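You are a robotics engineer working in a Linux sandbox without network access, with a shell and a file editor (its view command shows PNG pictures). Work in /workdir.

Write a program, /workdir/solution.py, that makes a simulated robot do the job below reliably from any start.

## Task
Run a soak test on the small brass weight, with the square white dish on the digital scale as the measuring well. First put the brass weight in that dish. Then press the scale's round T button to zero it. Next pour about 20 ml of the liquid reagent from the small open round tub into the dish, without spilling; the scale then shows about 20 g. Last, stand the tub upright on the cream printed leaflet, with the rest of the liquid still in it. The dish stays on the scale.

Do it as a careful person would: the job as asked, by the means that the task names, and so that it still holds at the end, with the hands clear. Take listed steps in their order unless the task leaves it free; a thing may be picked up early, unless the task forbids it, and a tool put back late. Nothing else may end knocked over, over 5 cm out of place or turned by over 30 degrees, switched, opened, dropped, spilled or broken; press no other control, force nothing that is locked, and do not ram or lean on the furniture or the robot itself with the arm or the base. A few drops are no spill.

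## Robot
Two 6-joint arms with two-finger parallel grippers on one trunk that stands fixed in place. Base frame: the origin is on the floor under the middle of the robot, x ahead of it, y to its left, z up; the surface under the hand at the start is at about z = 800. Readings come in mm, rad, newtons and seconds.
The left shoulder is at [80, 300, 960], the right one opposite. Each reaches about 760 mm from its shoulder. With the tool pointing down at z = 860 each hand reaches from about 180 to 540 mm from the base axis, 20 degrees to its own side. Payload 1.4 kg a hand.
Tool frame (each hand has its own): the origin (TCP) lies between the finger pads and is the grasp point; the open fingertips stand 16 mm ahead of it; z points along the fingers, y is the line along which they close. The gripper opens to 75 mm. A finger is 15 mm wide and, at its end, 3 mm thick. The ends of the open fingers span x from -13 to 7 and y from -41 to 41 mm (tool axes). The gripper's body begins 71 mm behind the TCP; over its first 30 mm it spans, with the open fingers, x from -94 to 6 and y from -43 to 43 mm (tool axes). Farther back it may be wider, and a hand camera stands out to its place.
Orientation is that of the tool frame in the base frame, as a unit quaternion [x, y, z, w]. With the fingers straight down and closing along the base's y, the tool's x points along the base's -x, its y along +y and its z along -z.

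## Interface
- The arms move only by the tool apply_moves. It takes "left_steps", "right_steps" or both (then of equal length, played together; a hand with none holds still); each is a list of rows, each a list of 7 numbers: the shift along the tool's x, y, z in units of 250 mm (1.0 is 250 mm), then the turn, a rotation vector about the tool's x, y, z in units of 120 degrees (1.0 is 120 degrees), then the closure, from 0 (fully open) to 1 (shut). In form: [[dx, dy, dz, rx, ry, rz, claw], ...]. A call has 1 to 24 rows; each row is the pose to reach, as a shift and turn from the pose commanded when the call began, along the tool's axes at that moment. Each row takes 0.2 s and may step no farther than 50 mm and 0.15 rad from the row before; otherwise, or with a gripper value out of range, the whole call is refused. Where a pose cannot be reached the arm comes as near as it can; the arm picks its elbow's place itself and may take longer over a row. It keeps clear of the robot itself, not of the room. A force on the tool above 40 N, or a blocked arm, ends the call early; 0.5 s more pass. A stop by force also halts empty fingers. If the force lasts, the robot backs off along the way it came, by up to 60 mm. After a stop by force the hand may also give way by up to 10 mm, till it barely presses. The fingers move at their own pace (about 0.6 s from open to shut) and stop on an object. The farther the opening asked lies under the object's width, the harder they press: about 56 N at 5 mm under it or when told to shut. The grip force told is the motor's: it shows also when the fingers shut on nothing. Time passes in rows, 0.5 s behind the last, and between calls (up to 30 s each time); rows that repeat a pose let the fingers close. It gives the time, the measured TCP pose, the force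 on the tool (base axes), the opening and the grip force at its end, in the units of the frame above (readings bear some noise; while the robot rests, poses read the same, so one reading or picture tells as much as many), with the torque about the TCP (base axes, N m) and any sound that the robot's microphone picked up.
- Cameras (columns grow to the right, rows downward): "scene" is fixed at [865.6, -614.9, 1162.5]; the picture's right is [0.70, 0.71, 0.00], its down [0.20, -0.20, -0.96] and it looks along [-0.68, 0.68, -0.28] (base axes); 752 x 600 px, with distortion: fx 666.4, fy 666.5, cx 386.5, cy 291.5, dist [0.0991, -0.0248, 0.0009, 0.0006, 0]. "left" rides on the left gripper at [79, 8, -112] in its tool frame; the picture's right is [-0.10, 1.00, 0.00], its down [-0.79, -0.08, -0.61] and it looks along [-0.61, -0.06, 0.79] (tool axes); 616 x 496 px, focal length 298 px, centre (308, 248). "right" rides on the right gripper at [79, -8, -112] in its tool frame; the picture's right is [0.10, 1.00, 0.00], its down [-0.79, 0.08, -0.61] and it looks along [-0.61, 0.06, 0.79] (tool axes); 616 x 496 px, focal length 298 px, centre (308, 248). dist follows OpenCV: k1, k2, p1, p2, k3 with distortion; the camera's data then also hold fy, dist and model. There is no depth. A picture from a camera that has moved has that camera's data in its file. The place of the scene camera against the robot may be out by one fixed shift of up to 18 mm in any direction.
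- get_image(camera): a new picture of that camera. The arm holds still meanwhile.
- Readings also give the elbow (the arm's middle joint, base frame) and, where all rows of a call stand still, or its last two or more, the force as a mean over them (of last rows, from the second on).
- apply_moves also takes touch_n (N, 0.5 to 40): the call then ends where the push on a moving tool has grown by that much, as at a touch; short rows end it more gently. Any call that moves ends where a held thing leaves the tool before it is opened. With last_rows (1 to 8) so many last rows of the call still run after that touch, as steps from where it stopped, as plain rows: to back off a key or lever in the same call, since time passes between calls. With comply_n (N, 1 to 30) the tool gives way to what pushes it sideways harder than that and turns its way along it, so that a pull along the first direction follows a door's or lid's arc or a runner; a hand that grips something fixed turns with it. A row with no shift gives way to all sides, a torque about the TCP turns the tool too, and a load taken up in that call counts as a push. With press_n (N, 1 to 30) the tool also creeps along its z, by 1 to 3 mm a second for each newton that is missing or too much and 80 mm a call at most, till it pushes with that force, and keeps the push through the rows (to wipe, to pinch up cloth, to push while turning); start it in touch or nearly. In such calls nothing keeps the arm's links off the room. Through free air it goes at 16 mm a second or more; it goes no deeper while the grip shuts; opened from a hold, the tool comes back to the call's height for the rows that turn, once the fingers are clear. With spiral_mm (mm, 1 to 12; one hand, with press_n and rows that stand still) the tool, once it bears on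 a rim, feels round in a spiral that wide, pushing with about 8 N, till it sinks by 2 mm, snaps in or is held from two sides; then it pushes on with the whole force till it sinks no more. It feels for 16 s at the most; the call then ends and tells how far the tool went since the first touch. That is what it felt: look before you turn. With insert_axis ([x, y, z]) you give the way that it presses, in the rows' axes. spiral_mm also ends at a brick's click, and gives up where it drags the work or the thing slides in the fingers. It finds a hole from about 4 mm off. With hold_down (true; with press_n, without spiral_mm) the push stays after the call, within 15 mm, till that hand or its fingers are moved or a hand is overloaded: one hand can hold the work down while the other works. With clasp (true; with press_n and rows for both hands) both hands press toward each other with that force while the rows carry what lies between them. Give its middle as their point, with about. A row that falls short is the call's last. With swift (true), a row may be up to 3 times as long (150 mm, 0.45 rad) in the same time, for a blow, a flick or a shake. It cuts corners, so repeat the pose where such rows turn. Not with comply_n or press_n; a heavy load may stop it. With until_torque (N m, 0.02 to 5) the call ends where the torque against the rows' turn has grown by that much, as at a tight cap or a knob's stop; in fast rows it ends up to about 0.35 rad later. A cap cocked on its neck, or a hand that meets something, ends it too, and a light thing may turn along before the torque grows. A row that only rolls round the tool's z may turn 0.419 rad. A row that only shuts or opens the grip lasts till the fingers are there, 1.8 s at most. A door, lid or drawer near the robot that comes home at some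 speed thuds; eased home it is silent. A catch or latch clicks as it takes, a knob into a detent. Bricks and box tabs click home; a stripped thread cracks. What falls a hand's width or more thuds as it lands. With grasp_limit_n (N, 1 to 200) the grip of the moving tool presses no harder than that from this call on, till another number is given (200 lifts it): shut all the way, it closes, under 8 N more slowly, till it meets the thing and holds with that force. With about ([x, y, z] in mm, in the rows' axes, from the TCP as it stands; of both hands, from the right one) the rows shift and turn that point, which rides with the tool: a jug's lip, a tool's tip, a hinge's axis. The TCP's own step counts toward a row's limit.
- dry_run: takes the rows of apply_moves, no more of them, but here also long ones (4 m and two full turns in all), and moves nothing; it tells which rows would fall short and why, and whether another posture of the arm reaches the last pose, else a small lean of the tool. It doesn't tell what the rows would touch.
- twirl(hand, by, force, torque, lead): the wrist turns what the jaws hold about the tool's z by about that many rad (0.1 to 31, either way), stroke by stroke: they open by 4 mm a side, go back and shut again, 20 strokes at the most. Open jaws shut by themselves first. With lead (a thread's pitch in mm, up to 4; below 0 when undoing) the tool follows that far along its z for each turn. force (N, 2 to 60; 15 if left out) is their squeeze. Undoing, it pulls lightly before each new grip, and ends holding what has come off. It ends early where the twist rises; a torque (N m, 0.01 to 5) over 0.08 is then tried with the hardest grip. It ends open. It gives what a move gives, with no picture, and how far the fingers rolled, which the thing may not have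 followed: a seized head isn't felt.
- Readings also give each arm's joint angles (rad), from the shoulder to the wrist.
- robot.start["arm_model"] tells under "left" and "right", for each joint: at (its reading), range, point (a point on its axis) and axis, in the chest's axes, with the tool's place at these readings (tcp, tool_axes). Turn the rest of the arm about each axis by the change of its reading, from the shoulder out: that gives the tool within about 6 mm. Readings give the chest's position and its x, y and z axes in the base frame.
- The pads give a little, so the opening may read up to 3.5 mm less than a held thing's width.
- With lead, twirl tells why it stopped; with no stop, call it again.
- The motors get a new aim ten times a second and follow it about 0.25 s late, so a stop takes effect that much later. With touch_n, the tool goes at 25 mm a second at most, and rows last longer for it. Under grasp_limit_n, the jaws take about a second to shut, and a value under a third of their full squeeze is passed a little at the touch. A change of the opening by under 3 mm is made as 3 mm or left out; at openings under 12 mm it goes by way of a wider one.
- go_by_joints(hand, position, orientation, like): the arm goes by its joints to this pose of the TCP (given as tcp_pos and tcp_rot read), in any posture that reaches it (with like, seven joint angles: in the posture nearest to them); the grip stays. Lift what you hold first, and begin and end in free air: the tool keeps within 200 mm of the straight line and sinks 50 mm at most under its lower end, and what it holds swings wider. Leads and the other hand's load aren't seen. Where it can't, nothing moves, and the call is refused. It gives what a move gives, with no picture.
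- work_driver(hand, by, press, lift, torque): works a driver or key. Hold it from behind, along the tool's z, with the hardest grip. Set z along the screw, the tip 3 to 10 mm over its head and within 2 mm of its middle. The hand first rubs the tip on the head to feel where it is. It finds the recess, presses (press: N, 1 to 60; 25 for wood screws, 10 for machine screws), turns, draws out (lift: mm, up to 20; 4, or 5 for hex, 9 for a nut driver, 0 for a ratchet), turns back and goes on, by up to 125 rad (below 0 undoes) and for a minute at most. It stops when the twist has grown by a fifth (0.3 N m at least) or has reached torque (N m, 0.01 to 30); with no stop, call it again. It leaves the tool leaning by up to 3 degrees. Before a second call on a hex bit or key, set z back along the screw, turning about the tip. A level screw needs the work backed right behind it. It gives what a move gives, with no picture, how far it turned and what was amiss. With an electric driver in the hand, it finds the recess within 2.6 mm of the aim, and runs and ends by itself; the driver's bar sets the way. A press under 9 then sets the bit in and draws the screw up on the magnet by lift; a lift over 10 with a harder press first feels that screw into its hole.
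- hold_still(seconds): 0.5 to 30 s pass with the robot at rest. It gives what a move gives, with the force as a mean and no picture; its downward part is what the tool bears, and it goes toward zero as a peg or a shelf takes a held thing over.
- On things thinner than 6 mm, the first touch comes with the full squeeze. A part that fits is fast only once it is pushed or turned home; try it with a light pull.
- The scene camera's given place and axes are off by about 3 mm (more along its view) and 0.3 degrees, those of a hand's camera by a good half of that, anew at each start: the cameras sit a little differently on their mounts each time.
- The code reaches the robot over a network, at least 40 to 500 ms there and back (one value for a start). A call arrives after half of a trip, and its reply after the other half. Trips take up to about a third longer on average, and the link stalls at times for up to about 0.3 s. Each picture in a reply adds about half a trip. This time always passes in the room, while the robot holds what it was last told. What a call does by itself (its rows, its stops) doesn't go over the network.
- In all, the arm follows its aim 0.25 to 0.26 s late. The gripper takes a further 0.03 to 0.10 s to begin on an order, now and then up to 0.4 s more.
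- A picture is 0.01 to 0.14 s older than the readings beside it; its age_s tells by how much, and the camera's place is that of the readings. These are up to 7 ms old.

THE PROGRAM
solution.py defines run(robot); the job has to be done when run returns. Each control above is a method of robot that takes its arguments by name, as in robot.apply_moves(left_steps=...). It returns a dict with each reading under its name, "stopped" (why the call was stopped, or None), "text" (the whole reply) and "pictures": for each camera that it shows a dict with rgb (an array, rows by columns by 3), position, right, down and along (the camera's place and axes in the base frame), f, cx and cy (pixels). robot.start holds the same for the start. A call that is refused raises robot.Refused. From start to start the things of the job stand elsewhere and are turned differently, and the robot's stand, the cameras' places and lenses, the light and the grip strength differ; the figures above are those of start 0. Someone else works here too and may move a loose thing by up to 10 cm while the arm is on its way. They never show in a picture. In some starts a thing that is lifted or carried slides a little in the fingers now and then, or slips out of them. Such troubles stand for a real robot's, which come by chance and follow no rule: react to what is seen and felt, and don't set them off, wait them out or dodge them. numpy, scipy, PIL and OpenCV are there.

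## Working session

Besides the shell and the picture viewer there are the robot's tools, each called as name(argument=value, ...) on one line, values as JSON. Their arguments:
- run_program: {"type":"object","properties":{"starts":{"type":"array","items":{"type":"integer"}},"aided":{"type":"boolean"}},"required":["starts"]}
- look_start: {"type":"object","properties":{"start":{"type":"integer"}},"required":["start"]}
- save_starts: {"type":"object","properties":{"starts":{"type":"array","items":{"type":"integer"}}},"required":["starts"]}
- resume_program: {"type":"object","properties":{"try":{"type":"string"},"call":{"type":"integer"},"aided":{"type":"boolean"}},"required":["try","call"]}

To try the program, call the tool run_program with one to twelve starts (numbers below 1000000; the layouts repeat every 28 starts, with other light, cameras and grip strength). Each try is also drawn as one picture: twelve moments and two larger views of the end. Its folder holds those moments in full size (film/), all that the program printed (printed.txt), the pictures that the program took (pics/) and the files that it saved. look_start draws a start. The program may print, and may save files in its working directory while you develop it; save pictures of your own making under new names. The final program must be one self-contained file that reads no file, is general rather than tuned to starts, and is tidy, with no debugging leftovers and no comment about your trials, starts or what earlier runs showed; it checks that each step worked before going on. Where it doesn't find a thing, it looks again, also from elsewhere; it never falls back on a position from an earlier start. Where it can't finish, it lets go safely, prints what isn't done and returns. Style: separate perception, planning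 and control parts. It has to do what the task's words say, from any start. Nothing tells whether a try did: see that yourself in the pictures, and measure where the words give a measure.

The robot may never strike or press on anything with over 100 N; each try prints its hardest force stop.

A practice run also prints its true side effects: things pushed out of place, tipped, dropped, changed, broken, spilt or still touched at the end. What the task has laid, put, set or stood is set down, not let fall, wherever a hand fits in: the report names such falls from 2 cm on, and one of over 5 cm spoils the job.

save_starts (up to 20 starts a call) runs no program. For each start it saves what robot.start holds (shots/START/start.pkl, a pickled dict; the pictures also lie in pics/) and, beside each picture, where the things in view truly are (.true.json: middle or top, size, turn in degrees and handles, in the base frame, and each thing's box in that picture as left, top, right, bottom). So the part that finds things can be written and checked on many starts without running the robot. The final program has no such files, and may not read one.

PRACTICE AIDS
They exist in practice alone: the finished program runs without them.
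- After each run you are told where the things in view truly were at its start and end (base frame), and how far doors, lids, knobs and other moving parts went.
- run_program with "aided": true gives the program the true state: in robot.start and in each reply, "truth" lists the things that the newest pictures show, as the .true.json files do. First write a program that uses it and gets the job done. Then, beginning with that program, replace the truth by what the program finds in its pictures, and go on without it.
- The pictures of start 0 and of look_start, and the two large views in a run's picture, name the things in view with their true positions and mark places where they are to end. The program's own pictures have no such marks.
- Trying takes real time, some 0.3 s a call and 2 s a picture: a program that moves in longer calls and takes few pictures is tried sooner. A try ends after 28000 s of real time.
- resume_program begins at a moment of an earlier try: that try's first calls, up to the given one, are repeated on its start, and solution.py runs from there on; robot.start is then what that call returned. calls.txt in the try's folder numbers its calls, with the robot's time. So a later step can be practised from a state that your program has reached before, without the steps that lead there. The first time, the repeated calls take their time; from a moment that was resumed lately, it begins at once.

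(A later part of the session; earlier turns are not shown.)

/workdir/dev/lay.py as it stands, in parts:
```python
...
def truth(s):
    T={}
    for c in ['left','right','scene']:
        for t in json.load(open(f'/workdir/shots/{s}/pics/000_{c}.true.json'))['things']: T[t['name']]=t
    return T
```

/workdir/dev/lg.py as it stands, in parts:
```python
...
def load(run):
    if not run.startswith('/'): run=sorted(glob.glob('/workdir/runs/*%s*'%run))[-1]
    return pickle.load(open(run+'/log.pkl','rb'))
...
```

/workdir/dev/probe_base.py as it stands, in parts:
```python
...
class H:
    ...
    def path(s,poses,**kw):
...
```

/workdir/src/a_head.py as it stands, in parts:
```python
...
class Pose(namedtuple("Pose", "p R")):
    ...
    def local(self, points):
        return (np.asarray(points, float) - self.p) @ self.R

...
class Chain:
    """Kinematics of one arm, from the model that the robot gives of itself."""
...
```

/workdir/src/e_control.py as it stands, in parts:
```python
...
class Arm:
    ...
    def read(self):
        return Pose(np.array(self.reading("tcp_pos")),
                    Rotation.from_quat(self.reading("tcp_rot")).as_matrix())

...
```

```bash
cd /workdir && cat src/e_control.py src/z_debug.py
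```

```text
# ----------------------------------------------------------------------------- control

class Arm:
    """Moves one hand to true poses, in spite of its soft joints and their friction."""

    FRICTION = np.array([3, 10, 8, 4, 3, 3]) * 1e-3  # how far a joint trails its command

    def __init__(self, rig, side):
        self.rig, self.side, self.chain = rig, side, rig.world.chains[side]
        self.aim = self.read
        self.opening = FULL_OPENING
        self.trend = np.zeros(6)  # the way that each joint was last driven
        self.held = None

    def reading(self, name):
        return self.rig.readings[f"{self.side}_{name}"]

    @property
    def read(self):
        return Pose(np.array(self.reading("tcp_pos")),
                    Rotation.from_quat(self.reading("tcp_rot")).as_matrix())

    @property
    def joints(self):
        return np.array(self.reading("joint angles"))[Chain.JOINTS]

    @property
    def width(self):
        return self.reading("width")

    @property
    def pose(self):
        """Where the tool truly is, as far as the pictures have told."""
        return self.read.twisted(self.rig.world.error(self.side))

    @property
    def skin(self):
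        skin = hand_skin(self.side, max(self.opening, self.width))
        return np.vstack([skin, self.held.points]) if self.held else skin

    def send(self, aims, **options):
        """Plays a list of commanded poses."""
        claw = 1 - self.opening / FULL_OPENING
        rows = [[*(self.aim.local(aim.p) / 250).tolist(),
                 *(turn_of(self.aim.R.T @ aim.R) / (120 * DEG)).tolist(), claw] for aim in aims]
        self.rig.call("apply_moves", **{self.side + "_steps": rows}, **options)
        stopped = self.rig.readings["stopped"]
        self.aim = self.read if stopped else aims[-1]
        self.check_held(stopped and "left the tool" in stopped)
        if stopped:
            raise Setback(stopped)

    def check_held(self, lost=False):
        if self.held and (lost or self.width < 0.6 * self.held.width):
            name, self.held = self.held.name, None
            raise Setback(f"the {name} has slipped out of the fingers")

    def steer(self, end, pace):
        """Leads the command straight to `end`, easing in and out, at about `pace` mm a row."""
        twist = self.aim.twist_to(end)
        length = max(norm(twist[:3]), 330 * norm(twist[3:]))
        count = int(max(min(length / pace + 1, 22), length / 30) + 1)
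        shares = (1 - np.cos(np.pi * np.arange(1, count + 1) / count)) / 2
        aims = line_between(self.aim, end, shares) + [end] * int(length > 60)
        for first in range(0, len(aims), 24):
            self.send(aims[first:first + 24])

    def move(self, target, pace=30.0, slack=30.0):
        """Straight to the target, with the command set ahead by what each joint will trail."""
        joints = self.rig.planner.joints_for(self.side, target)
        read = target.twisted(-self.rig.world.error(self.side, joints))
        jacobian = self.chain.forward(self.joints)[1]
        lag = self.chain.joint_step(jacobian, self.read.twist_to(self.aim))
        if joints is not None and norm(joints - self.joints) > 0.15:
            jacobian = self.chain.forward(joints)[1]
        way = self.chain.joint_step(jacobian, self.read.twist_to(read))
        trend = np.where(abs(way) > 0.003, np.sign(way), self.trend)
        lag, self.trend = lag + self.FRICTION * (trend - self.trend), trend
        self.steer(read.twisted(jacobian @ np.clip(lag, -0.05, 0.05)), pace)
        if norm(self.pose.p - target.p) > slack:
            raise Setback(f"the {self.side} hand has not got where it was sent")

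    def travel(self, target, pace=30.0, margin=20.0):
        """To the target, clear of the things on the table and of the other arm."""
        other = self.rig.arms[other_side(self.side)]
        for stop in self.rig.planner.route(self.side, self.pose, target, self.skin, margin, other.pose):
            self.move(stop, pace)

    def settle(self, target, tolerance=1.5):
        """Works off what a move has left over, and gives the distance that remains."""
        for _ in range(4):
            twist = self.pose.twist_to(target)
            if norm(twist[:3]) < tolerance and norm(twist[3:]) < 1.2 * DEG:
                break
            self.move(target, 8)
        return norm(self.pose.p - target.p)

    def lower_onto(self, gap, overtravel=10.0):
        """Goes down onto something believed to lie `gap` below, and gives what was left of that.

        The joints' friction swamps a light force, so the touch is told by the hand staying
        behind its command; the soft arm then presses with a few newtons, which are taken off.
        """
        start = self.pose
        for depth in gap + overtravel + np.array([0, 6, 12]):
            self.move(start.shifted(-UP * depth), 3, slack=np.inf)
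            behind = depth - (start.p[2] - self.pose.p[2])
            if behind > overtravel - 4:
                left = gap - (start.p[2] - self.pose.p[2])
                self.steer(self.aim.shifted(UP * (behind - 2)), 8)
                return left
        raise Setback(f"the {self.side} hand met nothing below it")

    def set_opening(self, opening):
        self.opening = opening
        self.send([self.aim])

    def grip(self, name, widths, points):
        """Shuts the fingers gently on a thing of about the given width, with these tool points."""
        self.opening = 0.0
        self.send([self.aim], grasp_limit_n=GRIP_FORCE)
        self.rig.wait(0.5)
        if not widths[0] < self.width < widths[1]:
            raise Setback(f"the {name} is not in the fingers, which read {self.width} mm")
        self.held = Held(name, self.width, points, self.pose)
        self.rig.world.known.discard(name)

    def release(self, opening, retreat):
        self.held = None
        self.set_opening(opening)
        self.move(self.pose.shifted(retreat), 8)


# A thing in the fingers: its name, the opening on it, its points in the tool frame, and the
# tool's pose when it was taken.
Held = namedtuple("Held", "name width points pickup")


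class Rig:
    """The robot with its latest readings, both arms, and what is known of the table."""

    def __init__(self, robot):
        self.robot, self.readings = robot, robot.start
        self.world = World({side: Chain(robot.start, side) for side in SIDES})
        self.planner = Planner(self.world)
        self.arms = {side: Arm(self, side) for side in SIDES}
        self.mounts = {side: self.arms[side].read.local(robot.start["pictures"][side]["position"])
                       for side in SIDES}

    def call(self, control, **arguments):
        try:
            self.readings = getattr(self.robot, control)(**arguments)
        except self.robot.Refused as refusal:
            raise Setback(f"{control} was refused: {refusal}")
        for side, arm in self.arms.items():
            self.world.arm_moved(side, arm.joints)

    def wait(self, seconds):
        self.call("hold_still", seconds=seconds)
        for arm in self.arms.values():
            arm.check_held()

    def view(self, camera, blank_held=True):
        """A new picture, taken at rest, with the hands and what they hold blanked out."""
        own = self.arms.get(camera)
        for _ in range(4):
            picture = self.robot.get_image(camera=camera)["pictures"][camera]
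            if not own or norm(own.read.local(picture["position"]) - self.mounts[camera]) < 0.8:
                break
            self.wait(0.5)
        view = View(camera, picture, own and own.read)
        view.correct(self.world.error(camera))
        for side, arm in self.arms.items():
            for part in hand_points(side, arm.width)[:3 if arm is own else 4]:
                view.cover(view.free, arm.pose.apply(part), 5)
            if arm.held and blank_held:
                view.cover(view.free, arm.pose.apply(arm.held.points), 9)
        return view

    def look(self, camera, *names):
        """Takes a picture and gives those of the named things that it shows."""
        view = self.view(camera)
        held = [arm.held.name for arm in self.arms.values() if arm.held]
        return {name for name in names if name not in held and self.world.locate(view, name)}




# ---- development only
import pickle as _pk, traceback as _tb, time as _tm
np.set_printoptions(suppress=True, linewidth=200, precision=1)
_LOG = []; _F = open('debug.txt', 'w'); _J = {}
def _d(*a): print(*a, file=_F, flush=True)
def _wrap(cls, name, after):
    f = getattr(cls, name)
    def g(self, *a, **k):
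        r = f(self, *a, **k); after(self, r, *a, **k); return r
    setattr(cls, name, g)
def _mv(s, r, target, *a, **k):
    t = s.pose.twist_to(target); _d('%.1f' % s.rig.readings['clock'], 'move', s.side, target.p, 'left', t[:3], t[3:] / DEG, 'w', s.width, 'q3 %.2f' % s.joints[2], 'F', s.reading('force'))
_wrap(Arm, 'move', _mv)
_wrap(Arm, 'send', lambda s, r, *a, **k: r and _d('   stop', r[:90], s.pose.p, s.reading('force')))
_wrap(Arm, 'lower_onto', lambda s, r, *a, **k: _d('   lower', a, 'left %.1f' % r, s.reading('force')))
_wrap(Arm, 'grip', lambda s, r, *a, **k: _d('   grip', s.width, s.reading('finger_force')))
def _ti(s, r, view, name, fit): _d('   saw', view.camera, name, '%.2f/%.2f' % (fit.share, fit.seen), s.frame(name).p[:2], 'err', s.error(view.camera)[:3], s.error(view.camera)[3:] / DEG)
_wrap(World, 'take_in', _ti)
def _rd(s, r, view, scale):
    _d('   read', view.camera, r[0], '%.2f' % r[1]); ink = s.ink(view, scale)
    if ink is not None: _LOG.append(('ink', view.camera, r, ink))
_wrap(Display, 'read', _rd)
def _vw(s, r, cam):
    _d('  view', cam, len(_LOG)); _LOG.append(('view', cam, {k: v for k, v in s.readings.items() if k not in ('pictures', 'text')}, dict(s.world.__dict__, mean=s.world.mean.copy(), cov=s.world.cov.copy(), known=set(s.world.known), joints=dict(s.world.joints), chains=None), cv2.imencode('.png', r.rgb)[1], cv2.imencode('.png', r.free)[1], tuple(r.pivot), tuple(r.mount), r.focal, r.centre, r.lens))
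_wrap(Rig, 'view', _vw)
def _sh(s, r, hold): _d('   hold', hold.p, turn_of(hold.R @ tool_pose(UP, 0, 55 * DEG).R.T) / DEG)
_wrap(Job, 'set_hold', _sh)
_wrap(Planner, 'pour', lambda s, r, *a: _d('   pour', r and (r.spot, r.heading / DEG, r.aside / DEG)))
_wrap(Planner, 'weight_hand', lambda s, r, *a: _d('   weight hand', r[0], r[1] / DEG))
_nts = next_tilt_step
def next_tilt_step(tilt, poured, *a): _d('   TILT %.1f' % (tilt / DEG), poured); return _nts(tilt, poured, *a)
_si = Setback.__init__
def _sb(s, m): _d('SETBACK', m); _si(s, m)
Setback.__init__ = _sb
_MV = []
_snd = Arm.send
def _snd2(s, aims, **k):
    b = (tuple(s.aim), tuple(s.read), s.joints); r = _snd(s, aims, **k)
    _MV.append((s.side, b, [tuple(a) for a in aims], k, r, tuple(s.read), s.joints, s.reading('force'), len(s.load), s.rig.readings['clock'])); return r
Arm.send = _snd2
def run(robot):
    try: Job(robot).run()
    except Exception: _d(_tb.format_exc()); print(_tb.format_exc()[-600:])
    _pk.dump((_LOG, {k: v for k, v in robot.start.items() if k != 'pictures'}), open('log.pkl', 'wb'))
    _pk.dump(_MV, open('moves.pkl', 'wb'))
```

```bash
cd /workdir && cat src/f_task.py
```

```text
# ----------------------------------------------------------------------------- task

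class Job:
    """The four steps; each checks its own result and is tried again after a setback."""

    TRIES = 8
    LANDMARKS = ("scale", "dish", "leaflet", "tub")

    def __init__(self, robot):
        self.rig = Rig(robot)
        self.world, self.planner, self.arms = self.rig.world, self.rig.planner, self.rig.arms
        self.display = Display()
        self.reader = "scene"  # the camera that reads the display
        self.hold = None       # the tool's pose in the frame of the held tub's foot
        self.tilt = 0.0        # how far the tub has been tipped so far
        self.poured = 0

    # -- sharing the room between the arms

    @property
    def carrier(self):
        return next((arm for arm in self.arms.values() if arm.held), None)

    def park(self, side):
        arm, rest = self.arms[side], self.planner.rest(side)
        if not arm.held and norm(arm.pose.p - rest.p) > 40:
            arm.travel(rest)

    def use(self, side):
        """Gives an arm, with the other one out of its way."""
        self.park(other_side(side))
        return self.arms[side]

    # -- finding and reading

    def survey(self):
        self.rig.look("scene", *World.THINGS)
        for arm in self.arms.values():
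            arm.move(arm.pose.shifted(UP * max(TABLE_Z + 150 - arm.pose.p[2], 0)))
        for side in SIDES:
            self.arms[side].travel(next(self.planner.surveys(side)))
            self.rig.look(side, "leaflet", *World.THINGS)
        for name in World.THINGS:
            self.find(name)

    def find(self, name):
        """Makes sure that a thing's place is known, searching from place to place if it is not."""
        if name in self.world.known or name in self.rig.look("scene", *self.LANDMARKS, name):
            return
        for side in SIDES:
            if not self.arms[side].held:
                arm = self.use(side)
                for pose in self.planner.surveys(side):
                    if self.planner.apart(side, pose, self.arms[other_side(side)].pose):
                        arm.travel(pose)
                        if name in self.rig.look(side, *self.LANDMARKS, name):
                            return
                self.park(side)
        if name not in self.rig.look("scene", *self.LANDMARKS, name):
            raise Setback(f"the {name} is nowhere to be seen")

    def confirm(self, side, name):
        """Sees a thing with this hand's camera; one that is gone from its place is sought anew."""
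        distances = (230, 280, 340) if name in ("weight", "tub") else (310, 260, 360)
        for _ in range(2):
            self.find(name)
            for swings in ((0, 20, -20), (30, -30)):
                poses = self.planner.viewpoints(side, self.world.place(name, SCALE_TOP), distances,
                                                (55, 45, 65, 36, 74), swings)
                for pose in itertools.islice(poses, 1):
                    self.use(side).travel(pose)
                    if name in self.rig.look(side, *dict.fromkeys((*self.LANDMARKS, name))):
                        return
            self.world.known.discard(name)
        raise Setback(f"the {side} camera does not find the {name}")

    def grams(self, cameras):
        """What the display shows to the first of these cameras that reads it; None if none does."""
        for camera in cameras:
            view = self.rig.view(camera)
            self.world.locate(view, "scale")
            number = self.display.read(view, self.world.frame("scale"))
            if number is not None:
                self.reader = camera
                return number
        return None

    def read_display(self, side, others):
        """What the display shows; this hand's camera is brought to it if the scene's fails.

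        `others` are the poses that the other hand has or will have meanwhile.
        """
        shown = self.grams(["scene"]) if self.reader == "scene" else None
        for pose in itertools.islice(self.planner.display_viewpoints(side, others), 6):
            if shown is None:
                self.arms[side].travel(pose)
                shown = self.grams([side])
        if shown is None:
            self.park(side)
            shown = self.grams(["scene", other_side(side)])
        if shown is None:
            raise Setback("the display cannot be read")
        return shown

    # -- the weight

    def weight_in_dish(self):
        return self.world.floor_at(self.world.place("weight", 0)) == DISH_FLOOR

    def take_weight(self, side, lean):
        arm = self.use(side)
        arm.set_opening(WEIGHT_OPENING)

        def hover(height):
            return self.planner.weight_pick(side, lean).shifted(UP * height)

        def see_weight():
            expected = self.world.place("weight", 0)
            if not self.rig.look(side, "weight") or norm(self.world.place("weight", 0) - expected) > 12:
                raise Setback("the weight is not where it was")

        for height in (45, 14):
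            arm.travel(hover(height), margin=8)
            see_weight()
        floor = self.world.floor_at(self.world.place("weight", 0))
        for _ in range(3):
            arm.settle(hover(10))
            left = arm.lower_onto(lowest_gap(arm.pose.apply(arm.skin), floor), 8)
            if left > 9:
                raise Setback("the fingers met something above the table")
            self.world.felt(side, arm.pose.R @ FINGERTIP, left)
            see_weight()
            if norm((self.world.place("weight", 0) - arm.pose.apply(WEIGHT_GRIP))[:2]) < 3.5:
                break
        else:
            raise Setback("the fingers do not come down round the weight")
        arm.grip("weight", (6, 17), WEIGHT_GRIP + list(itertools.product((-7, 7), repeat=3)))
        arm.move(arm.pose.shifted(UP * 22), 6)

    def set_weight_down(self, arm):
        lean = np.arccos(-arm.held.pickup.R[2, 2])

        def hover(height):
            return self.planner.weight_drop(arm.side, lean).shifted(UP * height)

        self.find("dish")
        arm.travel(hover(34), 15, margin=10)
        if not any("dish" in self.rig.look(camera, "scale", "dish") for camera in (arm.side, "scene")):
            self.world.known.discard("dish")
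            raise Setback("the dish is not under the hand")
        arm.settle(hover(34), 4)
        arm.move(hover(12), 6)
        if arm.lower_onto(arm.pose.p[2] - hover(0).p[2], 8) > 14:
            raise Setback("the hand met something above the dish's floor")
        arm.release(28.0, UP * 45)
        self.world.put("weight", np.r_[arm.pose.apply(WEIGHT_GRIP)[:2], 0])

    def weight_step(self):
        if not self.carrier:
            self.find("weight")
            side = self.planner.nearer_side(self.world.place("weight", 0))[0]
            self.confirm(side, "dish")
            self.confirm(side, "weight")
            if self.weight_in_dish():
                return
            self.take_weight(*self.planner.weight_hand())
        arm = self.carrier
        self.set_weight_down(arm)
        self.confirm(arm.side, "weight")
        if not self.weight_in_dish():
            raise Setback("the weight is not in the dish")

    # -- the button

    def zero_step(self):
        self.find("scale")
        side = self.planner.nearer_side(self.world.place("scale", 0, BUTTON_AT))[0]
        arm = self.use(side)
        arm.set_opening(0.0)
        for overtravel in (15, 22, 30):
            self.confirm(side, "scale")
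            for height in (45, 14):
                arm.travel(self.planner.button_press(side).shifted(UP * height), margin=12)
                self.rig.look(side, "scale", "dish")
            arm.settle(self.planner.button_press(side).shifted(UP * 12))
            arm.lower_onto(arm.pose.apply(FINGERTIP)[2] - BUTTON_TOP, overtravel)
            arm.move(arm.pose.shifted(UP * 40))
            self.park(side)
            shown = self.read_display(side, [self.arms[other_side(side)].pose])
            if shown == 0:
                return
        raise Setback(f"the scale shows {shown} g after its button was pressed")

    # -- the tub

    def take_tub(self, to_pour):
        for name in ("tub", "leaflet", "dish"):
            self.find(name)
        side, hold = self.planner.tub_hand(to_pour)
        if to_pour:
            self.confirm(side, "dish")
        self.confirm(side, "tub")
        side, hold = self.planner.tub_hand(to_pour)
        arm = self.use(side)
        arm.set_opening(FULL_OPENING)

        def approach(standoff):
            grip = self.planner.tub_stance(side, self.world.place("tub", TABLE_Z), hold).times(hold)
            return grip.shifted(-grip.R[:, 2] * standoff)

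        for standoff in TUB_STANDOFFS:
            if standoff == TUB_STANDOFFS[0]:
                arm.travel(approach(standoff))
            else:
                arm.move(approach(standoff), 7)
            expected = self.world.place("tub", 0)
            if ("tub" not in self.rig.look(side, "scale", "leaflet", "tub")
                    or norm(self.world.place("tub", 0) - expected) > 10):
                raise Setback("the tub is not where it was")
            if arm.settle(approach(standoff), 2) > 6:
                raise Setback("the hand does not get in line with the tub")
        tub = Pose(self.world.place("tub", TABLE_Z), turn(UP * heading_of(arm.pose.R[:, 2])))
        self.hold = tub.inverse().times(arm.pose)
        arm.grip("tub", (58, 69), self.hold.local(tub_points()))
        arm.move(arm.pose.shifted(UP * 28), 4)
        self.see_hold(arm)

    def see_hold(self, arm):
        """Sees how the tub sits in the fingers now."""
        self.hold = seen_hold(self.rig.view(arm.side, blank_held=False), self.hold) or self.hold
        arm.held = arm.held._replace(points=self.hold.local(tub_points()))

    def pour_step(self):
        if not self.carrier:
            self.take_tub(to_pour=True)
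        arm, watcher = self.carrier, other_side(self.carrier.side)
        self.find("dish")

        def pose_at(tilt):
            return self.planner.pour_pose(arm.side, pour, self.hold, tilt)

        pour = self.planner.pour(arm.side, self.hold)
        arm.travel(pose_at(0), 8, margin=12)
        self.poured = self.read_display(watcher, [pose_at(tilt) for tilt in (0, 0.6, 1.2)])
        self.rig.look(arm.side, "scale")
        if not any("dish" in self.rig.look(camera, "scale", "dish") for camera in (self.reader, "scene")):
            self.world.known.discard("dish")
            raise Setback("the dish is not under the tub")
        self.see_hold(arm)
        pour = self.planner.pour(arm.side, self.hold)
        arm.settle(pose_at(0), 4)
        self.tilt = max(self.tilt - 8 * DEG, 0)
        try:
            self.tip_out(arm, pose_at)
        finally:
            for tilt in np.arange(self.tilt - 20 * DEG, -20 * DEG, -20 * DEG):
                arm.move(pose_at(max(tilt, 0)), 20)
        self.rig.wait(1.0)
        self.poured = self.grams([self.reader]) or self.poured

    def tip_out(self, arm, pose_at):
        """Tips the tub step by step till the display shows the dose."""
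        for tilt in np.arange(self.tilt, 0, -20 * DEG)[::-1]:
            arm.move(pose_at(tilt), 8)
        while self.poured < DOSE:
            tilt = self.tilt + next_tilt_step(self.tilt, self.poured)
            if tilt > STEEPEST_POUR + 8 * DEG or not self.planner.reaches(arm.side, pose_at(tilt)):
                raise Setback(f"the tub tips no farther, with {self.poured} g poured")
            step, self.tilt = pose_at(self.tilt).twist_to(pose_at(tilt)), tilt
            if self.poured:
                arm.steer(arm.aim.twisted(step), 5)  # uncorrected, so that no joint turns back
            else:
                arm.move(pose_at(tilt), 8)
            self.watch_flow(other_side(arm.side))

    def watch_flow(self, watcher):
        """Waits till the display stands still or shows the dose."""
        for _ in range(12):
            self.rig.wait(1.5 if self.poured else 0.5)
            shown = self.grams([self.reader] * 2)
            if shown is None or not self.poured - 1 <= shown <= self.poured + 20:
                self.reader = watcher if self.reader == "scene" else "scene"
                raise Setback("the display cannot be followed")
            steady, self.poured = shown == self.poured, shown
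            if steady or shown >= DOSE:
                return

    def tub_on_leaflet(self):
        off = self.world.frame("leaflet").local(self.world.place("tub", 0))[:2]
        return (abs(off) + TUB_FOOT_RADIUS < np.divide(LEAFLET_SIZE, 2)).all()

    def leaflet_step(self):
        if not self.carrier:
            self.take_tub(to_pour=False)
        arm = self.use(self.carrier.side)
        self.find("leaflet")

        def hover(height):
            return self.planner.leaflet_stance(arm.side, self.hold).shifted(UP * height).times(self.hold)

        for height in (35, 16):
            arm.travel(hover(height), 8, margin=12)
            if not any(self.rig.look(camera, "leaflet") for camera in (arm.side, "scene")):
                self.world.known.discard("leaflet")
                raise Setback("the leaflet is not under the tub")
            self.see_hold(arm)
        arm.settle(hover(12), 4)
        if arm.lower_onto(lowest_gap(arm.pose.apply(arm.held.points), TABLE_Z), 12) > 9:
            raise Setback("the tub met something above the leaflet")
        foot = arm.pose.apply(self.hold.inverse().p)
        arm.release(FULL_OPENING, -arm.pose.R[:, 2] * TUB_STANDOFFS[0])
        self.world.put("tub", np.r_[foot[:2], 0])
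        self.confirm(arm.side, "tub")
        if not self.tub_on_leaflet():
            raise Setback("the tub does not stand on the leaflet")

    # -- the whole

    def clear_hands(self):
        """Lifts the empty hands off the table and parks them."""
        for side, arm in self.arms.items():
            if not arm.held and arm.pose.p[2] < TABLE_Z + 110:
                if arm.opening == 0 and arm.width > 3:
                    arm.set_opening(min(arm.width + 20, FULL_OPENING))
                arm.move(arm.pose.shifted(UP * 70), 10)
            self.park(side)

    def let_go(self):
        """Puts back what is still held, and leaves the hands clear of everything."""
        arm = self.carrier
        if arm:
            pickup = arm.held.pickup
            arm.travel(pickup.shifted(UP * 25), 8, margin=10)
            arm.lower_onto(arm.pose.p[2] - pickup.p[2])
            arm.release(min(arm.width + 20, FULL_OPENING), -pickup.R[:, 2] * 60)
        self.clear_hands()

    def attempt(self, name, step):
        for tries in range(self.TRIES):
            try:
                if tries:
                    self.clear_hands()
                step()
                return True
            except Setback as setback:
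                print(f"Trying to {name}: {setback}.")
        return False

    def run(self):
        steps = [("find the things", self.survey),
                 ("put the weight in the dish", self.weight_step),
                 ("zero the scale", self.zero_step),
                 (f"pour {DOSE} g into the dish", self.pour_step),
                 ("stand the tub on the leaflet", self.leaflet_step)]
        while steps and self.attempt(*steps[0]):
            steps.pop(0)
        undone = [name for name, _ in steps]
        if not self.attempt("clear the hands", self.let_go):
            undone.append("clear the hands")
        if undone:
            print("Not done:", "; ".join(undone) + ".")
        else:
            print(f"Done; the scale shows {self.poured} g.")


def run(robot):
    Job(robot).run()
```

```bash
cd /workdir && ls dev && cat dev/plan_test.py dev/lg.py dev/ocr_data.py dev/ocr_test.py dev/lay.py; ls runs | tail -20; ls shots | head -50 | tr '\n' ' '
```

```text
an2.py
an3.py
an4.py
bundle.pkl
cam.py
feas.py
fit1.py
fit2.py
fits.pkl
fr.py
glyphs.pkl
hyp.py
hyp2.py
jerr.py
jerr2.py
kin.py
lay.py
lg.py
model.py
mont.py
ocr.pkl
ocr_data.py
ocr_fit.py
ocr_test.py
p1.py
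p2.py
p3.py
p4.py
plan_test.py
probe_base.py
rep2.py
replay.py
res1.py
t1.py
t2.py
tab2.py
tips.py
v1.py
v2.py
v3.py
v4.py
import sys,pickle,time
sys.path.insert(0,'/workdir/dev'); from lay import truth
exec(open('/workdir/clean.py').read())
np.set_printoptions(suppress=True,linewidth=200,precision=0)
for s in range(28):
    st=pickle.load(open(f'/workdir/shots/{s}/start.pkl','rb')); T=truth(s); W=World({x:Chain(st,x) for x in SIDES}); P=Planner(W); t=time.time()
    d=T['parts dish']['centre']; W.put('dish',(d[0],d[1],0)); W.put('scale',(d[0]-20,d[1],0)); W.put('leaflet',(d[0]+120,d[1]+240,.1))
    W.put('tub',(*T['ballast tub']['centre'][:2],0)); W.put('weight',(*T['brass ballast weight']['centre'][:2],0))
    try:
        side,lean=P.weight_hand(); b=P.button_press('right'); ts,hold=P.tub_hand(); pour=P.pour(ts,hold)
        skin=np.vstack([hand_skin(ts,67),hold.local(tub_points())])
        sweep=np.vstack([P.pour_pose(ts,pour,hold,a).apply(skin[::4]) for a in np.linspace(0,1.3,5)])
        V=list(P.display_viewpoints('right',sweep))
        lipz=[P.pour_pose(ts,pour,hold,a*DEG).apply(hold.local(level(pour.aside)*33.5+UP*57))[2] for a in (0,30,45,60,75)]
        print(s,d[:2],side,round(lean/DEG),'button',round(np.arccos(-b.R[2,2])/DEG),ts,round(np.arccos(-hold.R[2,2])/DEG),'pour',pour.spot-d[:2],round((pour.heading-W.chains[ts].azimuth(np.array(d)))/DEG),round(pour.aside/DEG),np.array(lipz),'leaf',P.leaflet_stance(ts,hold).p[:2]-W.place('leaflet',0)[:2],len(V),V and V[0].p,'%.1fs'%(time.time()-t))
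    except Setback as e: print(s,e)
print([P.reaches(x,p) for x in SIDES for p in P.surveys(x)])
import sys, pickle, glob; sys.path.insert(0,'/workdir')
import importlib.util, numpy as np, cv2
spec=importlib.util.spec_from_file_location('clean','/workdir/clean.py'); S=importlib.util.module_from_spec(spec); spec.loader.exec_module(S)
np.set_printoptions(suppress=True, linewidth=200, precision=2)
def load(run):
    if not run.startswith('/'): run=sorted(glob.glob('/workdir/runs/*%s*'%run))[-1]
    return pickle.load(open(run+'/log.pkl','rb'))
def restore(entry, start):
    _,cam,rd,wd,png,free,pivot,mount,focal,centre,lens=entry[:11]
    w=S.World({s:S.Chain(start,s) for s in S.SIDES}); ch=w.chains
    w.__dict__.update(wd); w.chains=ch; w.mean=w.mean.copy(); w.cov=w.cov.copy(); w.known=set(w.known)
    pivot=S.Pose(*pivot); eye=pivot.times(S.Pose(*mount))
    pic=dict(rgb=cv2.imdecode(png,1),position=eye.p,right=eye.R[:,0],down=eye.R[:,1],along=eye.R[:,2],f=focal[0],fy=focal[1],cx=centre[0]+.5,cy=centre[1]+.5,dist=lens)
    v=S.View(cam,pic,pivot); v.free=cv2.imdecode(free,0); v.bare=v.free.copy()
    if cam!='scene':
        v.correct(np.zeros(6)); v.bare=np.ones_like(v.free)
        for part in S.hand_points(cam,rd[cam+'_width'])[:3]: v.cover(v.bare,pivot.apply(part),5)
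    v.correct(w.error(cam))
    return w,v,rd
def overlay(w,v,names=('scale','dish','leaflet','tub'),k=2,mask=True,extra=()):
    im=v.rgb.copy()
    if mask: im[v.free==0]=im[v.free==0]*0.7+np.array([40,0,0])
    im=cv2.resize(im,None,fx=k,fy=k,interpolation=cv2.INTER_CUBIC)
    pts=list(extra)
    for n in names:
        if n in w.known:
            f=w.frame(n); pts.append(f.apply(S.outline_of(n,f.local(v.eye.p))[:,:3]))
    for P in pts:
        for p in v.project(P):
            if abs(p).max()<5000: cv2.circle(im,tuple(np.round((p+.5)*k-.5).astype(int).tolist()),1,(255,0,0),-1)
    return im
def save(ims,cols,name='/workdir/pics/m.png',width=None):
    h=max(i.shape[0] for i in ims); w=max(i.shape[1] for i in ims)
    rows=-(-len(ims)//cols); out=np.zeros((rows*h,cols*w,3),np.uint8)
    for n,i in enumerate(ims):
        if i.ndim==2: i=np.dstack([i]*3)
        out[n//cols*h:n//cols*h+i.shape[0],n%cols*w:n%cols*w+i.shape[1]]=i
    if width and out.shape[1]>width: out=cv2.resize(out,None,fx=width/out.shape[1],fy=width/out.shape[1],interpolation=cv2.INTER_AREA)
    cv2.imwrite(name,out[...,::-1])
if __name__=='__main__':
    log,start=load(sys.argv[1]); ims=[]
    for i in map(int,sys.argv[2:]):
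        w,v,rd=restore(log[i],start); im=overlay(w,v)
        cv2.putText(im,str(i),(5,30),0,1,(0,255,0),2); ims.append(im)
    save(ims,min(len(ims),2 if len(ims)<5 else 3),width=1500)
from lg import *
import os
def patch(v,scale):
    frame=S.Pose(scale.apply([*S.DISPLAY_AT,0]),scale.R); P=[frame,(29.5,13.0),S.SCALE_TOP+.3,.5]
    free=v.plan_view(v.free,*P)[0][:,10:-10].mean()
    rgb=v.plan_view(v.rgb.astype(np.float32),*P)[0]
    px=v.project(frame.apply([[0,0,S.SCALE_TOP],[1,0,S.SCALE_TOP],[0,1,S.SCALE_TOP]])); J=(px[1:]-px[0]).T
    return dict(rgb=rgb,J=J,free=free)
F='/workdir/dev/ocr.pkl'
if __name__=='__main__':
    D=pickle.load(open(F,'rb')) if os.path.exists(F) else {}
    for run in sorted(glob.glob('/workdir/runs/*/log.pkl')):
        run=os.path.dirname(run); name=os.path.basename(run)
        if name<"008" or any(k[0]==name for k in D): continue
        log,start=load(run); last=None
        for i,e in enumerate(log):
            if e[0]=='ink' and log[i-1][0]=='view':
                if e[2][0]==0 and last==0 and i%5: continue
                last=e[2][0]
                w,v,rd=restore(log[i-1],start); w.locate(v,'scale')
                D[name,i]=dict(patch(v,w.frame('scale')),cam=e[1],label=e[2][0])
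    for s in range(40):
        if ('shot',s) in D: continue
        st=pickle.load(open('/workdir/shots/%d/start.pkl'%s,'rb')); w=S.World({k:S.Chain(st,k) for k in S.SIDES})
        v=S.View('scene',st['pictures']['scene'])
        for side in S.SIDES:
            pose=S.Pose(np.array(st[side+'_tcp_pos']),S.Rotation.from_quat(st[side+'_tcp_rot']).as_matrix())
            for part in S.hand_points(side,75): v.cover(v.free,pose.apply(part),5)
        D['shot',s]=dict(patch(v,w.frame('scale')),cam='scene',label=30) if w.locate(v,'scale') else None
    pickle.dump(D,open(F,'wb')); print(len(D))
    ims=[]
    for k,d in D.items():
        if d is None: continue
        im=np.ascontiguousarray(d['rgb'][::-1].clip(0,255).astype(np.uint8)); cv2.putText(im,str(d['label']),(0,10),0,.4,(255,0,0)); ims.append(im)
    save(ims,12)
from lg import *
import time
D=pickle.load(open('ocr.pkl','rb')); d0=S.Display(); R=[]; t=time.time()
for k,d in D.items():
    if d is None: continue
    n,c,l=d0.match(np.ascontiguousarray(d['rgb'][...,1]),(d['J']*.5).T); R.append((c,l))
    if n!=d['label'] or l<.6 or c<.9: print(k,d['cam'],d['label'],n,'%.2f %.2f'%(c,l),'free %.2f'%d['free'])
print(np.percentile(R,[2,10,50,90],axis=0).T,(time.time()-t)/len(R))
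import json,pickle,numpy as np
def truth(s):
    T={}
    for c in ['left','right','scene']:
        for t in json.load(open(f'/workdir/shots/{s}/pics/000_{c}.true.json'))['things']: T[t['name']]=t
    return T
006_start102
006_start103
006_start104
006_start105
006_start106
006_start107
006_start108
006_start109
006_start110
006_start111
006_start113
007_start112
008_start112
009_start112
010_start115
010_start118
010_start124
010_start129
010_start132
010_start141
0 1 10 11 12 13 14 15 16 17 18 19 2 20 21 22 23 24 25 26 27 28 29 3 30 31 32 33 34 35 36 37 38 39 4 5 6 7 8 9 
```

```bash
cd /workdir && python3 - <<'E'
import sys; sys.path.insert(0,'dev')
from lay import truth
import numpy as np
for s in range(28):
    T=truth(s)
    print(s, {k:(np.round(v.get('centre',v.get('top',[0,0]))[:2]).astype(int).tolist(), v.get('turn_deg',v.get('yaw_deg',None))) for k,v in T.items()})
print(truth(0))
E
```

```text
0 {'brass ballast weight': ([263, -362], None), 'parts dish': ([470, -150], None), 'kitchen scale tare button': ([505, -236], None), 'ballast tub': ([402, 62], None), 'instruction leaflet': ([590, 90], None), 'kitchen scale': ([450, -150], None), 'toothed track': ([560, -465], None), 'tail lead': ([684, -446], None), 'sponge': ([690, 560], None), 'release card': ([780, 200], None), 'sticky tab': ([783, 178], None), 'rocker arm': ([760, -560], None)}
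1 {'brass ballast weight': ([587, -299], None), 'parts dish': ([570, -150], None), 'kitchen scale tare button': ([605, -236], None), 'ballast tub': ([512, 133], None), 'instruction leaflet': ([690, 90], None), 'pod motor': ([664, -464], None), 'toothed track': ([660, -465], None)}
2 {'brass ballast weight': ([328, -285], None), 'parts dish': ([470, -100], None), 'kitchen scale tare button': ([505, -186], None), 'ballast tub': ([299, 137], None), 'instruction leaflet': ([590, 140], None), 'toothed track': ([560, -415], None), 'kitchen scale': ([450, -100], None), 'tail lead': ([684, -396], None), 'tail left key': ([758, -312], None), 'tail right key': ([780, -312], None), 'sticky tab': ([783, 228], None), 'release card': ([780, 250], None), 'remote control': ([801, -330], None), 'battery lid': ([801, -364], None), 'rocker arm': ([760, -510], None)}
3 {'brass ballast weight': ([500, -351], None), 'parts dish': ([520, -150], None), 'kitchen scale tare button': ([555, -236], None), 'ballast tub': ([357, 37], None), 'instruction leaflet': ([640, 90], None), 'pod motor': ([614, -464], None), 'toothed track': ([610, -465], None), 'sponge': ([740, 560], None), 'sticky tab': ([827, 222], None)}
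4 {'brass ballast weight': ([446, -242], None), 'parts dish': ([570, 0], None), 'kitchen scale tare button': ([605, -86], None), 'ballast tub': ([352, 115], None), 'instruction leaflet': ([690, 240], None), 'toothed track': ([660, -315], None), 'kitchen scale': ([550, 0], None), 'charger plug': ([610, -581], None), 'tail lead': ([784, -296], None)}
5 {'brass ballast weight': ([271, -328], None), 'parts dish': ([520, -150], None), 'kitchen scale tare button': ([555, -236], None), 'ballast tub': ([419, 114], None), 'instruction leaflet': ([640, 90], None), 'kitchen scale': ([500, -150], None), 'toothed track': ([610, -465], None), 'sponge': ([740, 560], None), 'sticky tab': ([827, 222], None)}
6 {'brass ballast weight': ([525, -421], None), 'parts dish': ([570, -150], None), 'kitchen scale tare button': ([605, -236], None), 'ballast tub': ([503, 98], None), 'instruction leaflet': ([690, 90], None), 'pod motor': ([664, -464], None), 'toothed track': ([660, -465], None)}
7 {'brass ballast weight': ([407, -377], None), 'parts dish': ([520, -150], None), 'kitchen scale tare button': ([555, -236], None), 'ballast tub': ([391, 89], None), 'instruction leaflet': ([640, 90], None), 'kitchen scale': ([500, -150], None), 'pod motor': ([614, -464], None), 'toothed track': ([610, -465], None), 'tail lead': ([734, -446], None), 'sponge': ([740, 560], None)}
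8 {'brass ballast weight': ([305, -176], None), 'parts dish': ([520, -50], None), 'kitchen scale tare button': ([555, -136], None), 'ballast tub': ([313, 141], None), 'instruction leaflet': ([640, 190], None), 'toothed track': ([610, -365], None), 'kitchen scale': ([500, -50], None), 'tail lead': ([734, -346], None), 'tail left key': ([808, -262], None), 'tail lead plug': ([810, -421], None), 'tail right key': ([830, -262], None), 'sticky tab': ([833, 278], None), 'release card': ([830, 300], None), 'rocker arm': ([810, -460], None), 'tail motor': ([810, -460], None)}
9 {'brass ballast weight': ([372, -176], None), 'parts dish': ([520, -50], None), 'kitchen scale tare button': ([555, -136], None), 'ballast tub': ([301, 126], None), 'instruction leaflet': ([640, 190], None), 'pod motor': ([614, -364], None), 'toothed track': ([610, -365], None), 'kitchen scale': ([500, -50], None), 'tail lead': ([734, -346], None), 'tail left key': ([808, -262], None), 'tail right key': ([830, -262], None)}
10 {'brass ballast weight': ([298, -379], None), 'parts dish': ([470, -200], None), 'kitchen scale tare button': ([505, -286], None), 'ballast tub': ([355, -19], None), 'instruction leaflet': ([590, 40], None), 'kitchen scale': ([450, -200], None), 'pod power switch': ([557, -506], None), 'pod motor': ([564, -514], None), 'toothed track': ([560, -515], None), 'tail lead': ([684, -496], None), 'sponge': ([690, 510], None), 'sticky tab': ([783, 128], None), 'release card': ([780, 150], None), 'yellow tail fin': ([830, -240], None)}
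11 {'brass ballast weight': ([447, -339], None), 'parts dish': ([520, -150], None), 'kitchen scale tare button': ([555, -236], None), 'ballast tub': ([377, 32], None), 'instruction leaflet': ([640, 90], None), 'kitchen scale': ([500, -150], None), 'toothed track': ([610, -465], None), 'sponge': ([740, 560], None), 'sticky tab': ([827, 222], None)}
12 {'brass ballast weight': ([446, -239], None), 'parts dish': ([570, -150], None), 'kitchen scale tare button': ([605, -236], None), 'ballast tub': ([522, 23], None), 'instruction leaflet': ([690, 90], None), 'kitchen scale': ([550, -150], None), 'toothed track': ([660, -465], None)}
13 {'brass ballast weight': ([431, -353], None), 'parts dish': ([470, -200], None), 'kitchen scale tare button': ([505, -286], None), 'ballast tub': ([279, -94], None), 'instruction leaflet': ([590, 40], None), 'kitchen scale': ([450, -200], None), 'pod power switch': ([557, -506], None), 'pod motor': ([564, -514], None), 'toothed track': ([560, -515], None), 'tail lead': ([684, -496], None), 'sponge': ([690, 510], None), 'sticky tab': ([783, 128], None), 'release card': ([780, 150], None), 'yellow tail fin': ([830, -240], None)}
14 {'brass ballast weight': ([406, -399], None), 'parts dish': ([520, -150], None), 'kitchen scale tare button': ([555, -236], None), 'ballast tub': ([342, 89], None), 'instruction leaflet': ([640, 90], None), 'kitchen scale': ([500, -150], None), 'toothed track': ([610, -465], None), 'sponge': ([740, 560], None), 'sticky tab': ([827, 222], None)}
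15 {'brass ballast weight': ([475, -461], None), 'parts dish': ([520, -200], None), 'kitchen scale tare button': ([555, -286], None), 'ballast tub': ([424, 125], None), 'instruction leaflet': ([640, 40], None), 'kitchen scale': ([500, -200], None), 'pod power switch': ([607, -506], None), 'pod motor': ([614, -514], None), 'toothed track': ([610, -515], None), 'tail lead': ([734, -496], None), 'sponge': ([740, 510], None)}
16 {'brass ballast weight': ([359, -381], None), 'parts dish': ([520, -150], None), 'kitchen scale tare button': ([555, -236], None), 'ballast tub': ([470, 30], None), 'instruction leaflet': ([640, 90], None), 'kitchen scale': ([500, -150], None), 'pod motor': ([614, -464], None), 'toothed track': ([610, -465], None), 'tail lead': ([734, -446], None), 'sponge': ([740, 560], None), 'sticky tab': ([827, 222], None)}
17 {'brass ballast weight': ([330, -399], None), 'parts dish': ([570, -200], None), 'kitchen scale tare button': ([605, -286], None), 'ballast tub': ([504, -25], None), 'instruction leaflet': ([690, 40], None), 'kitchen scale': ([550, -200], None), 'pod motor': ([664, -514], None), 'toothed track': ([660, -515], None), 'tail lead': ([784, -496], None), 'sponge': ([790, 510], None)}
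18 {'brass ballast weight': ([310, -359], None), 'parts dish': ([520, -150], None), 'kitchen scale tare button': ([555, -236], None), 'ballast tub': ([459, 172], None), 'instruction leaflet': ([640, 90], None), 'kitchen scale': ([500, -150], None), 'toothed track': ([610, -465], None), 'tail lead': ([734, -446], None), 'tail left key': ([808, -362], None), 'sponge': ([740, 560], None), 'tail right key': ([830, -362], None), 'sticky tab': ([827, 222], None)}
19 {'brass ballast weight': ([360, -289], None), 'parts dish': ([520, -100], None), 'kitchen scale tare button': ([555, -186], None), 'ballast tub': ([456, 112], None), 'instruction leaflet': ([640, 140], None), 'kitchen scale': ([500, -100], None), 'pod power switch': ([607, -406], None), 'pod motor': ([614, -414], None), 'toothed track': ([610, -415], None), 'tail lead': ([734, -396], None), 'sticky tab': ([827, 272], None), 'release card': ([830, 250], None)}
20 {'brass ballast weight': ([464, -419], None), 'parts dish': ([470, -200], None), 'kitchen scale tare button': ([505, -286], None), 'ballast tub': ([278, -117], None), 'instruction leaflet': ([590, 40], None), 'toothed track': ([560, -515], None), 'sponge': ([690, 510], None), 'sticky tab': ([783, 128], None), 'release card': ([780, 150], None)}
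21 {'brass ballast weight': ([307, -368], None), 'parts dish': ([520, -150], None), 'kitchen scale tare button': ([555, -236], None), 'ballast tub': ([389, 44], None), 'instruction leaflet': ([640, 90], None), 'kitchen scale': ([500, -150], None), 'toothed track': ([610, -465], None), 'tail lead': ([734, -446], None), 'sponge': ([740, 560], None), 'sticky tab': ([827, 222], None)}
22 {'brass ballast weight': ([369, -298], None), 'parts dish': ([520, -200], None), 'kitchen scale tare button': ([555, -286], None), 'ballast tub': ([355, 24], None), 'instruction leaflet': ([640, 40], None), 'kitchen scale': ([500, -200], None), 'pod motor': ([614, -514], None), 'toothed track': ([610, -515], None), 'tail lead': ([734, -496], None), 'sponge': ([740, 510], None)}
23 {'brass ballast weight': ([436, -397], None), 'parts dish': ([520, -150], None), 'kitchen scale tare button': ([555, -236], None), 'ballast tub': ([477, 153], None), 'instruction leaflet': ([640, 90], None), 'kitchen scale': ([500, -150], None), 'toothed track': ([610, -465], None), 'sponge': ([740, 560], None), 'sticky tab': ([827, 222], None)}
24 {'brass ballast weight': ([342, -254], None), 'parts dish': ([520, -150], None), 'kitchen scale tare button': ([555, -236], None), 'ballast tub': ([390, 117], None), 'instruction leaflet': ([640, 90], None), 'kitchen scale': ([500, -150], None), 'toothed track': ([610, -465], None), 'sponge': ([740, 560], None)}
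25 {'brass ballast weight': ([350, -350], None), 'parts dish': ([520, -150], None), 'kitchen scale tare button': ([555, -236], None), 'ballast tub': ([379, 129], None), 'instruction leaflet': ([640, 90], None), 'kitchen scale': ([500, -150], None), 'toothed track': ([610, -465], None), 'sponge': ([740, 560], None), 'sticky tab': ([827, 222], None)}
26 {'brass ballast weight': ([492, -384], None), 'parts dish': ([520, -150], None), 'kitchen scale tare button': ([555, -236], None), 'ballast tub': ([442, 58], None), 'instruction leaflet': ([640, 90], None), 'toothed track': ([610, -465], None), 'sponge': ([740, 560], None), 'sticky tab': ([827, 222], None)}
27 {'brass ballast weight': ([305, -131], None), 'parts dish': ([520, -50], None), 'kitchen scale tare button': ([555, -136], None), 'ballast tub': ([340, 111], None), 'instruction leaflet': ([640, 190], None), 'pod motor': ([614, -364], None), 'toothed track': ([610, -365], None), 'kitchen scale': ([500, -50], None), 'tail lead': ([734, -346], None), 'charger plug': ([560, -631], None), 'tail left key': ([808, -262], None), 'tail lead plug': ([810, -421], None), 'tail right key': ([830, -262], None), 'sticky tab': ([827, 322], None), 'release card': ([830, 300], None), 'rocker arm': ([810, -460], None)}
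{'brass ballast weight': {'name': 'brass ballast weight', 'centre': [263.0, -362.0, 807.0], 'size': [11.0, 11.0, 14.0], 'yaw': 31.0, 'tilt': 0, 'foot_top_z': [800.0, 814.0], 'box': [133, 438, 146, 456]}, 'parts dish': {'name': 'parts dish', 'centre': [470.0, -150.0, 829.0], 'size': [100.0, 100.0, 22.0], 'yaw': 0.0, 'tilt': 0, 'foot_top_z': [818.0, 840.0], 'box': [370, 388, 502, 468]}, 'kitchen scale tare button': {'name': 'kitchen scale tare button', 'centre': [505.0, -236.0, 819.0], 'handles': [[505.0, -236.0, 821.0]], 'moves': 'slides', 'axis': [0.0, 0.0, -1.0], 'now': -0.0, 'shut_open': [0.0, 2.0], 'box': [391, 475, 412, 488]}, 'ballast tub': {'name': 'ballast tub', 'centre': [402.0, 62.0, 829.0], 'size': [67.0, 67.0, 57.0], 'yaw': 85.0, 'tilt': 0, 'foot_top_z': [800.0, 857.0], 'box': [479, 323, 533, 382]}, 'instruction leaflet': {'name': 'instruction leaflet', 'centre': [590.0, 90.0, 800.0], 'corners': [[687.0, 176.0, 800.0], [478.0, 154.0, 800.0], [493.0, 4.0, 800.0], [702.0, 26.0, 800.0]], 'top_z': 801.0, 'own_corners': [[478.0, 154.0, 800.0], [493.0, 4.0, 800.0], [702.0, 26.0, 800.0], [687.0, 176.0, 800.0]], 'lies_open': 1.0, 'box': [540, 370, 781, 480]}, 'kitchen scale': {'name': 'kitchen scale', 'centre': [450.0, -150.0, 809.0], 'size': [170.0, 220.0, 18.0], 'yaw': 0.0, 'tilt': 0, 'foot_top_z': [800.0, 818.0], 'box': [292, 377, 545, 509]}, 'toothed track': {'name': 'toothed track', 'centre': [560.0, -465.0, 802.0], 'moves': 'slides', 'axis': [0.0, -1.0, 0.0], 'now': -0.0, 'shut_open': [-130.0, 140.0], 'box': [322, 546, 415, 601]}, 'tail lead': {'name': 'tail lead', 'centre': [684.0, -446.0, 804.0], 'corners': [[714.0, -331.0, 801.0], [567.0, -505.0, 829.0], [619.0, -554.0, 801.0], [767.0, -393.0, 801.0]], 'top_z': 830.0}, 'sponge': {'name': 'sponge', 'centre': [690.0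, 560.0, 876.0], 'corners': [[729.0, 597.0, 863.0], [641.0, 582.0, 863.0], [651.0, 523.0, 863.0], [739.0, 538.0, 877.0]], 'top_z': 892.0}, 'release card': {'name': 'release card', 'centre': [780.0, 200.0, 800.0], 'size': [70.0, 100.0, 1.0], 'yaw': 8.0, 'tilt': 0, 'foot_top_z': [800.0, 801.0]}, 'sticky tab': {'name': 'sticky tab', 'centre': [783.0, 178.0, 801.0], 'size': [40.0, 22.0, 0.0], 'yaw': 8.0, 'tilt': 0, 'foot_top_z': [801.0, 801.0]}, 'rocker arm': {'name': 'rocker arm', 'centre': [760.0, -560.0, 840.0], 'moves': 'turns', 'axis': [0.0, 1.0, 0.0], 'pivot': [760.0, -560.0, 831.0], 'now': -0.0, 'shut_open': [0.0, 35.0]}}
```

View /workdir/start0/pics/000_scene.png

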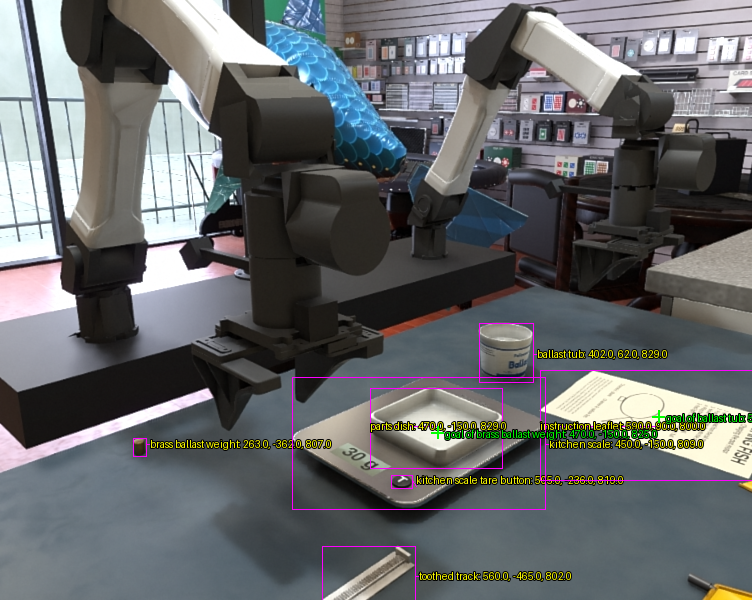

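```bash
cd /workdir && python3 - <<'E'
import pickle,numpy as np
exec(open('src/a_head.py').read())
np.set_printoptions(suppress=True,precision=1)
st=pickle.load(open('shots/0/start.pkl','rb'))
c=Chain(st,'right'); print(c.points); print(c.tool.local(c.points)); print(c.axes, c.low, c.high)
E
cat runs/010_start132/printed.txt; cat runs/010_start129/printed.txt; grep -n "TILT" runs/010_start141/debug.txt | tr '\n' ' '
```

```text
[[  59.9 -299.9  919.1]
 [  79.9 -300.   960. ]
 [ 198.6 -300.6 1195.8]
 [ 440.6 -301.8 1124.8]
 [ 480.1 -302.1 1050.8]
 [ 440.6 -302.  1015.5]]
[[ 336.6    2.1  -34.5]
 [ 316.6    1.9  -75.4]
 [ 198.     0.8 -311.2]
 [ -44.    -0.1 -240.3]
 [ -83.5   -0.2 -166.3]
 [ -44.     0.  -131. ]]
[[ 0.  0.  1.]
 [ 0.  1.  0.]
 [ 0.  1.  0.]
 [ 0.  1.  0.]
 [-1.  0.  0.]
 [-0. -0. -1.]] [-2.5 -1.5  0.6 -1.5  0.1 -2. ] [3.  2.  3.  1.5 3.  2. ]
Trying to pour 20 g into the dish: the display cannot be read.
Trying to pour 20 g into the dish: the display cannot be read.
Trying to pour 20 g into the dish: the display cannot be read.
Trying to pour 20 g into the dish: the display cannot be read.
Trying to pour 20 g into the dish: the display cannot be read.
Not done: pour 20 g into the dish; stand the tub on the leaflet.
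Trying to put the weight in the dish: the weight is not under the hand.
Trying to pour 20 g into the dish: the display cannot be read.
Trying to pour 20 g into the dish: the display cannot be read.
Trying to pour 20 g into the dish: the display cannot be read.
Trying to pour 20 g into the dish: the display cannot be read.
Trying to pour 20 g into the dish: the display cannot be read.
Not done: pour 20 g into the dish; stand the tub on the leaflet.
200:   TILT 0.0 0 205:   TILT 8.0 0 210:   TILT 16.0 0 215:   TILT 19.0 0 220:   TILT 22.0 0 225:   TILT 25.0 0 230:   TILT 28.0 0 235:   TILT 31.0 0 240:   TILT 34.0 0 245:   TILT 37.0 0 250:   TILT 40.0 0 255:   TILT 43.0 0 260:   TILT 46.0 0 268:   TILT 49.0 7 279:   TILT 52.0 13 290:   TILT 54.2 17 
```

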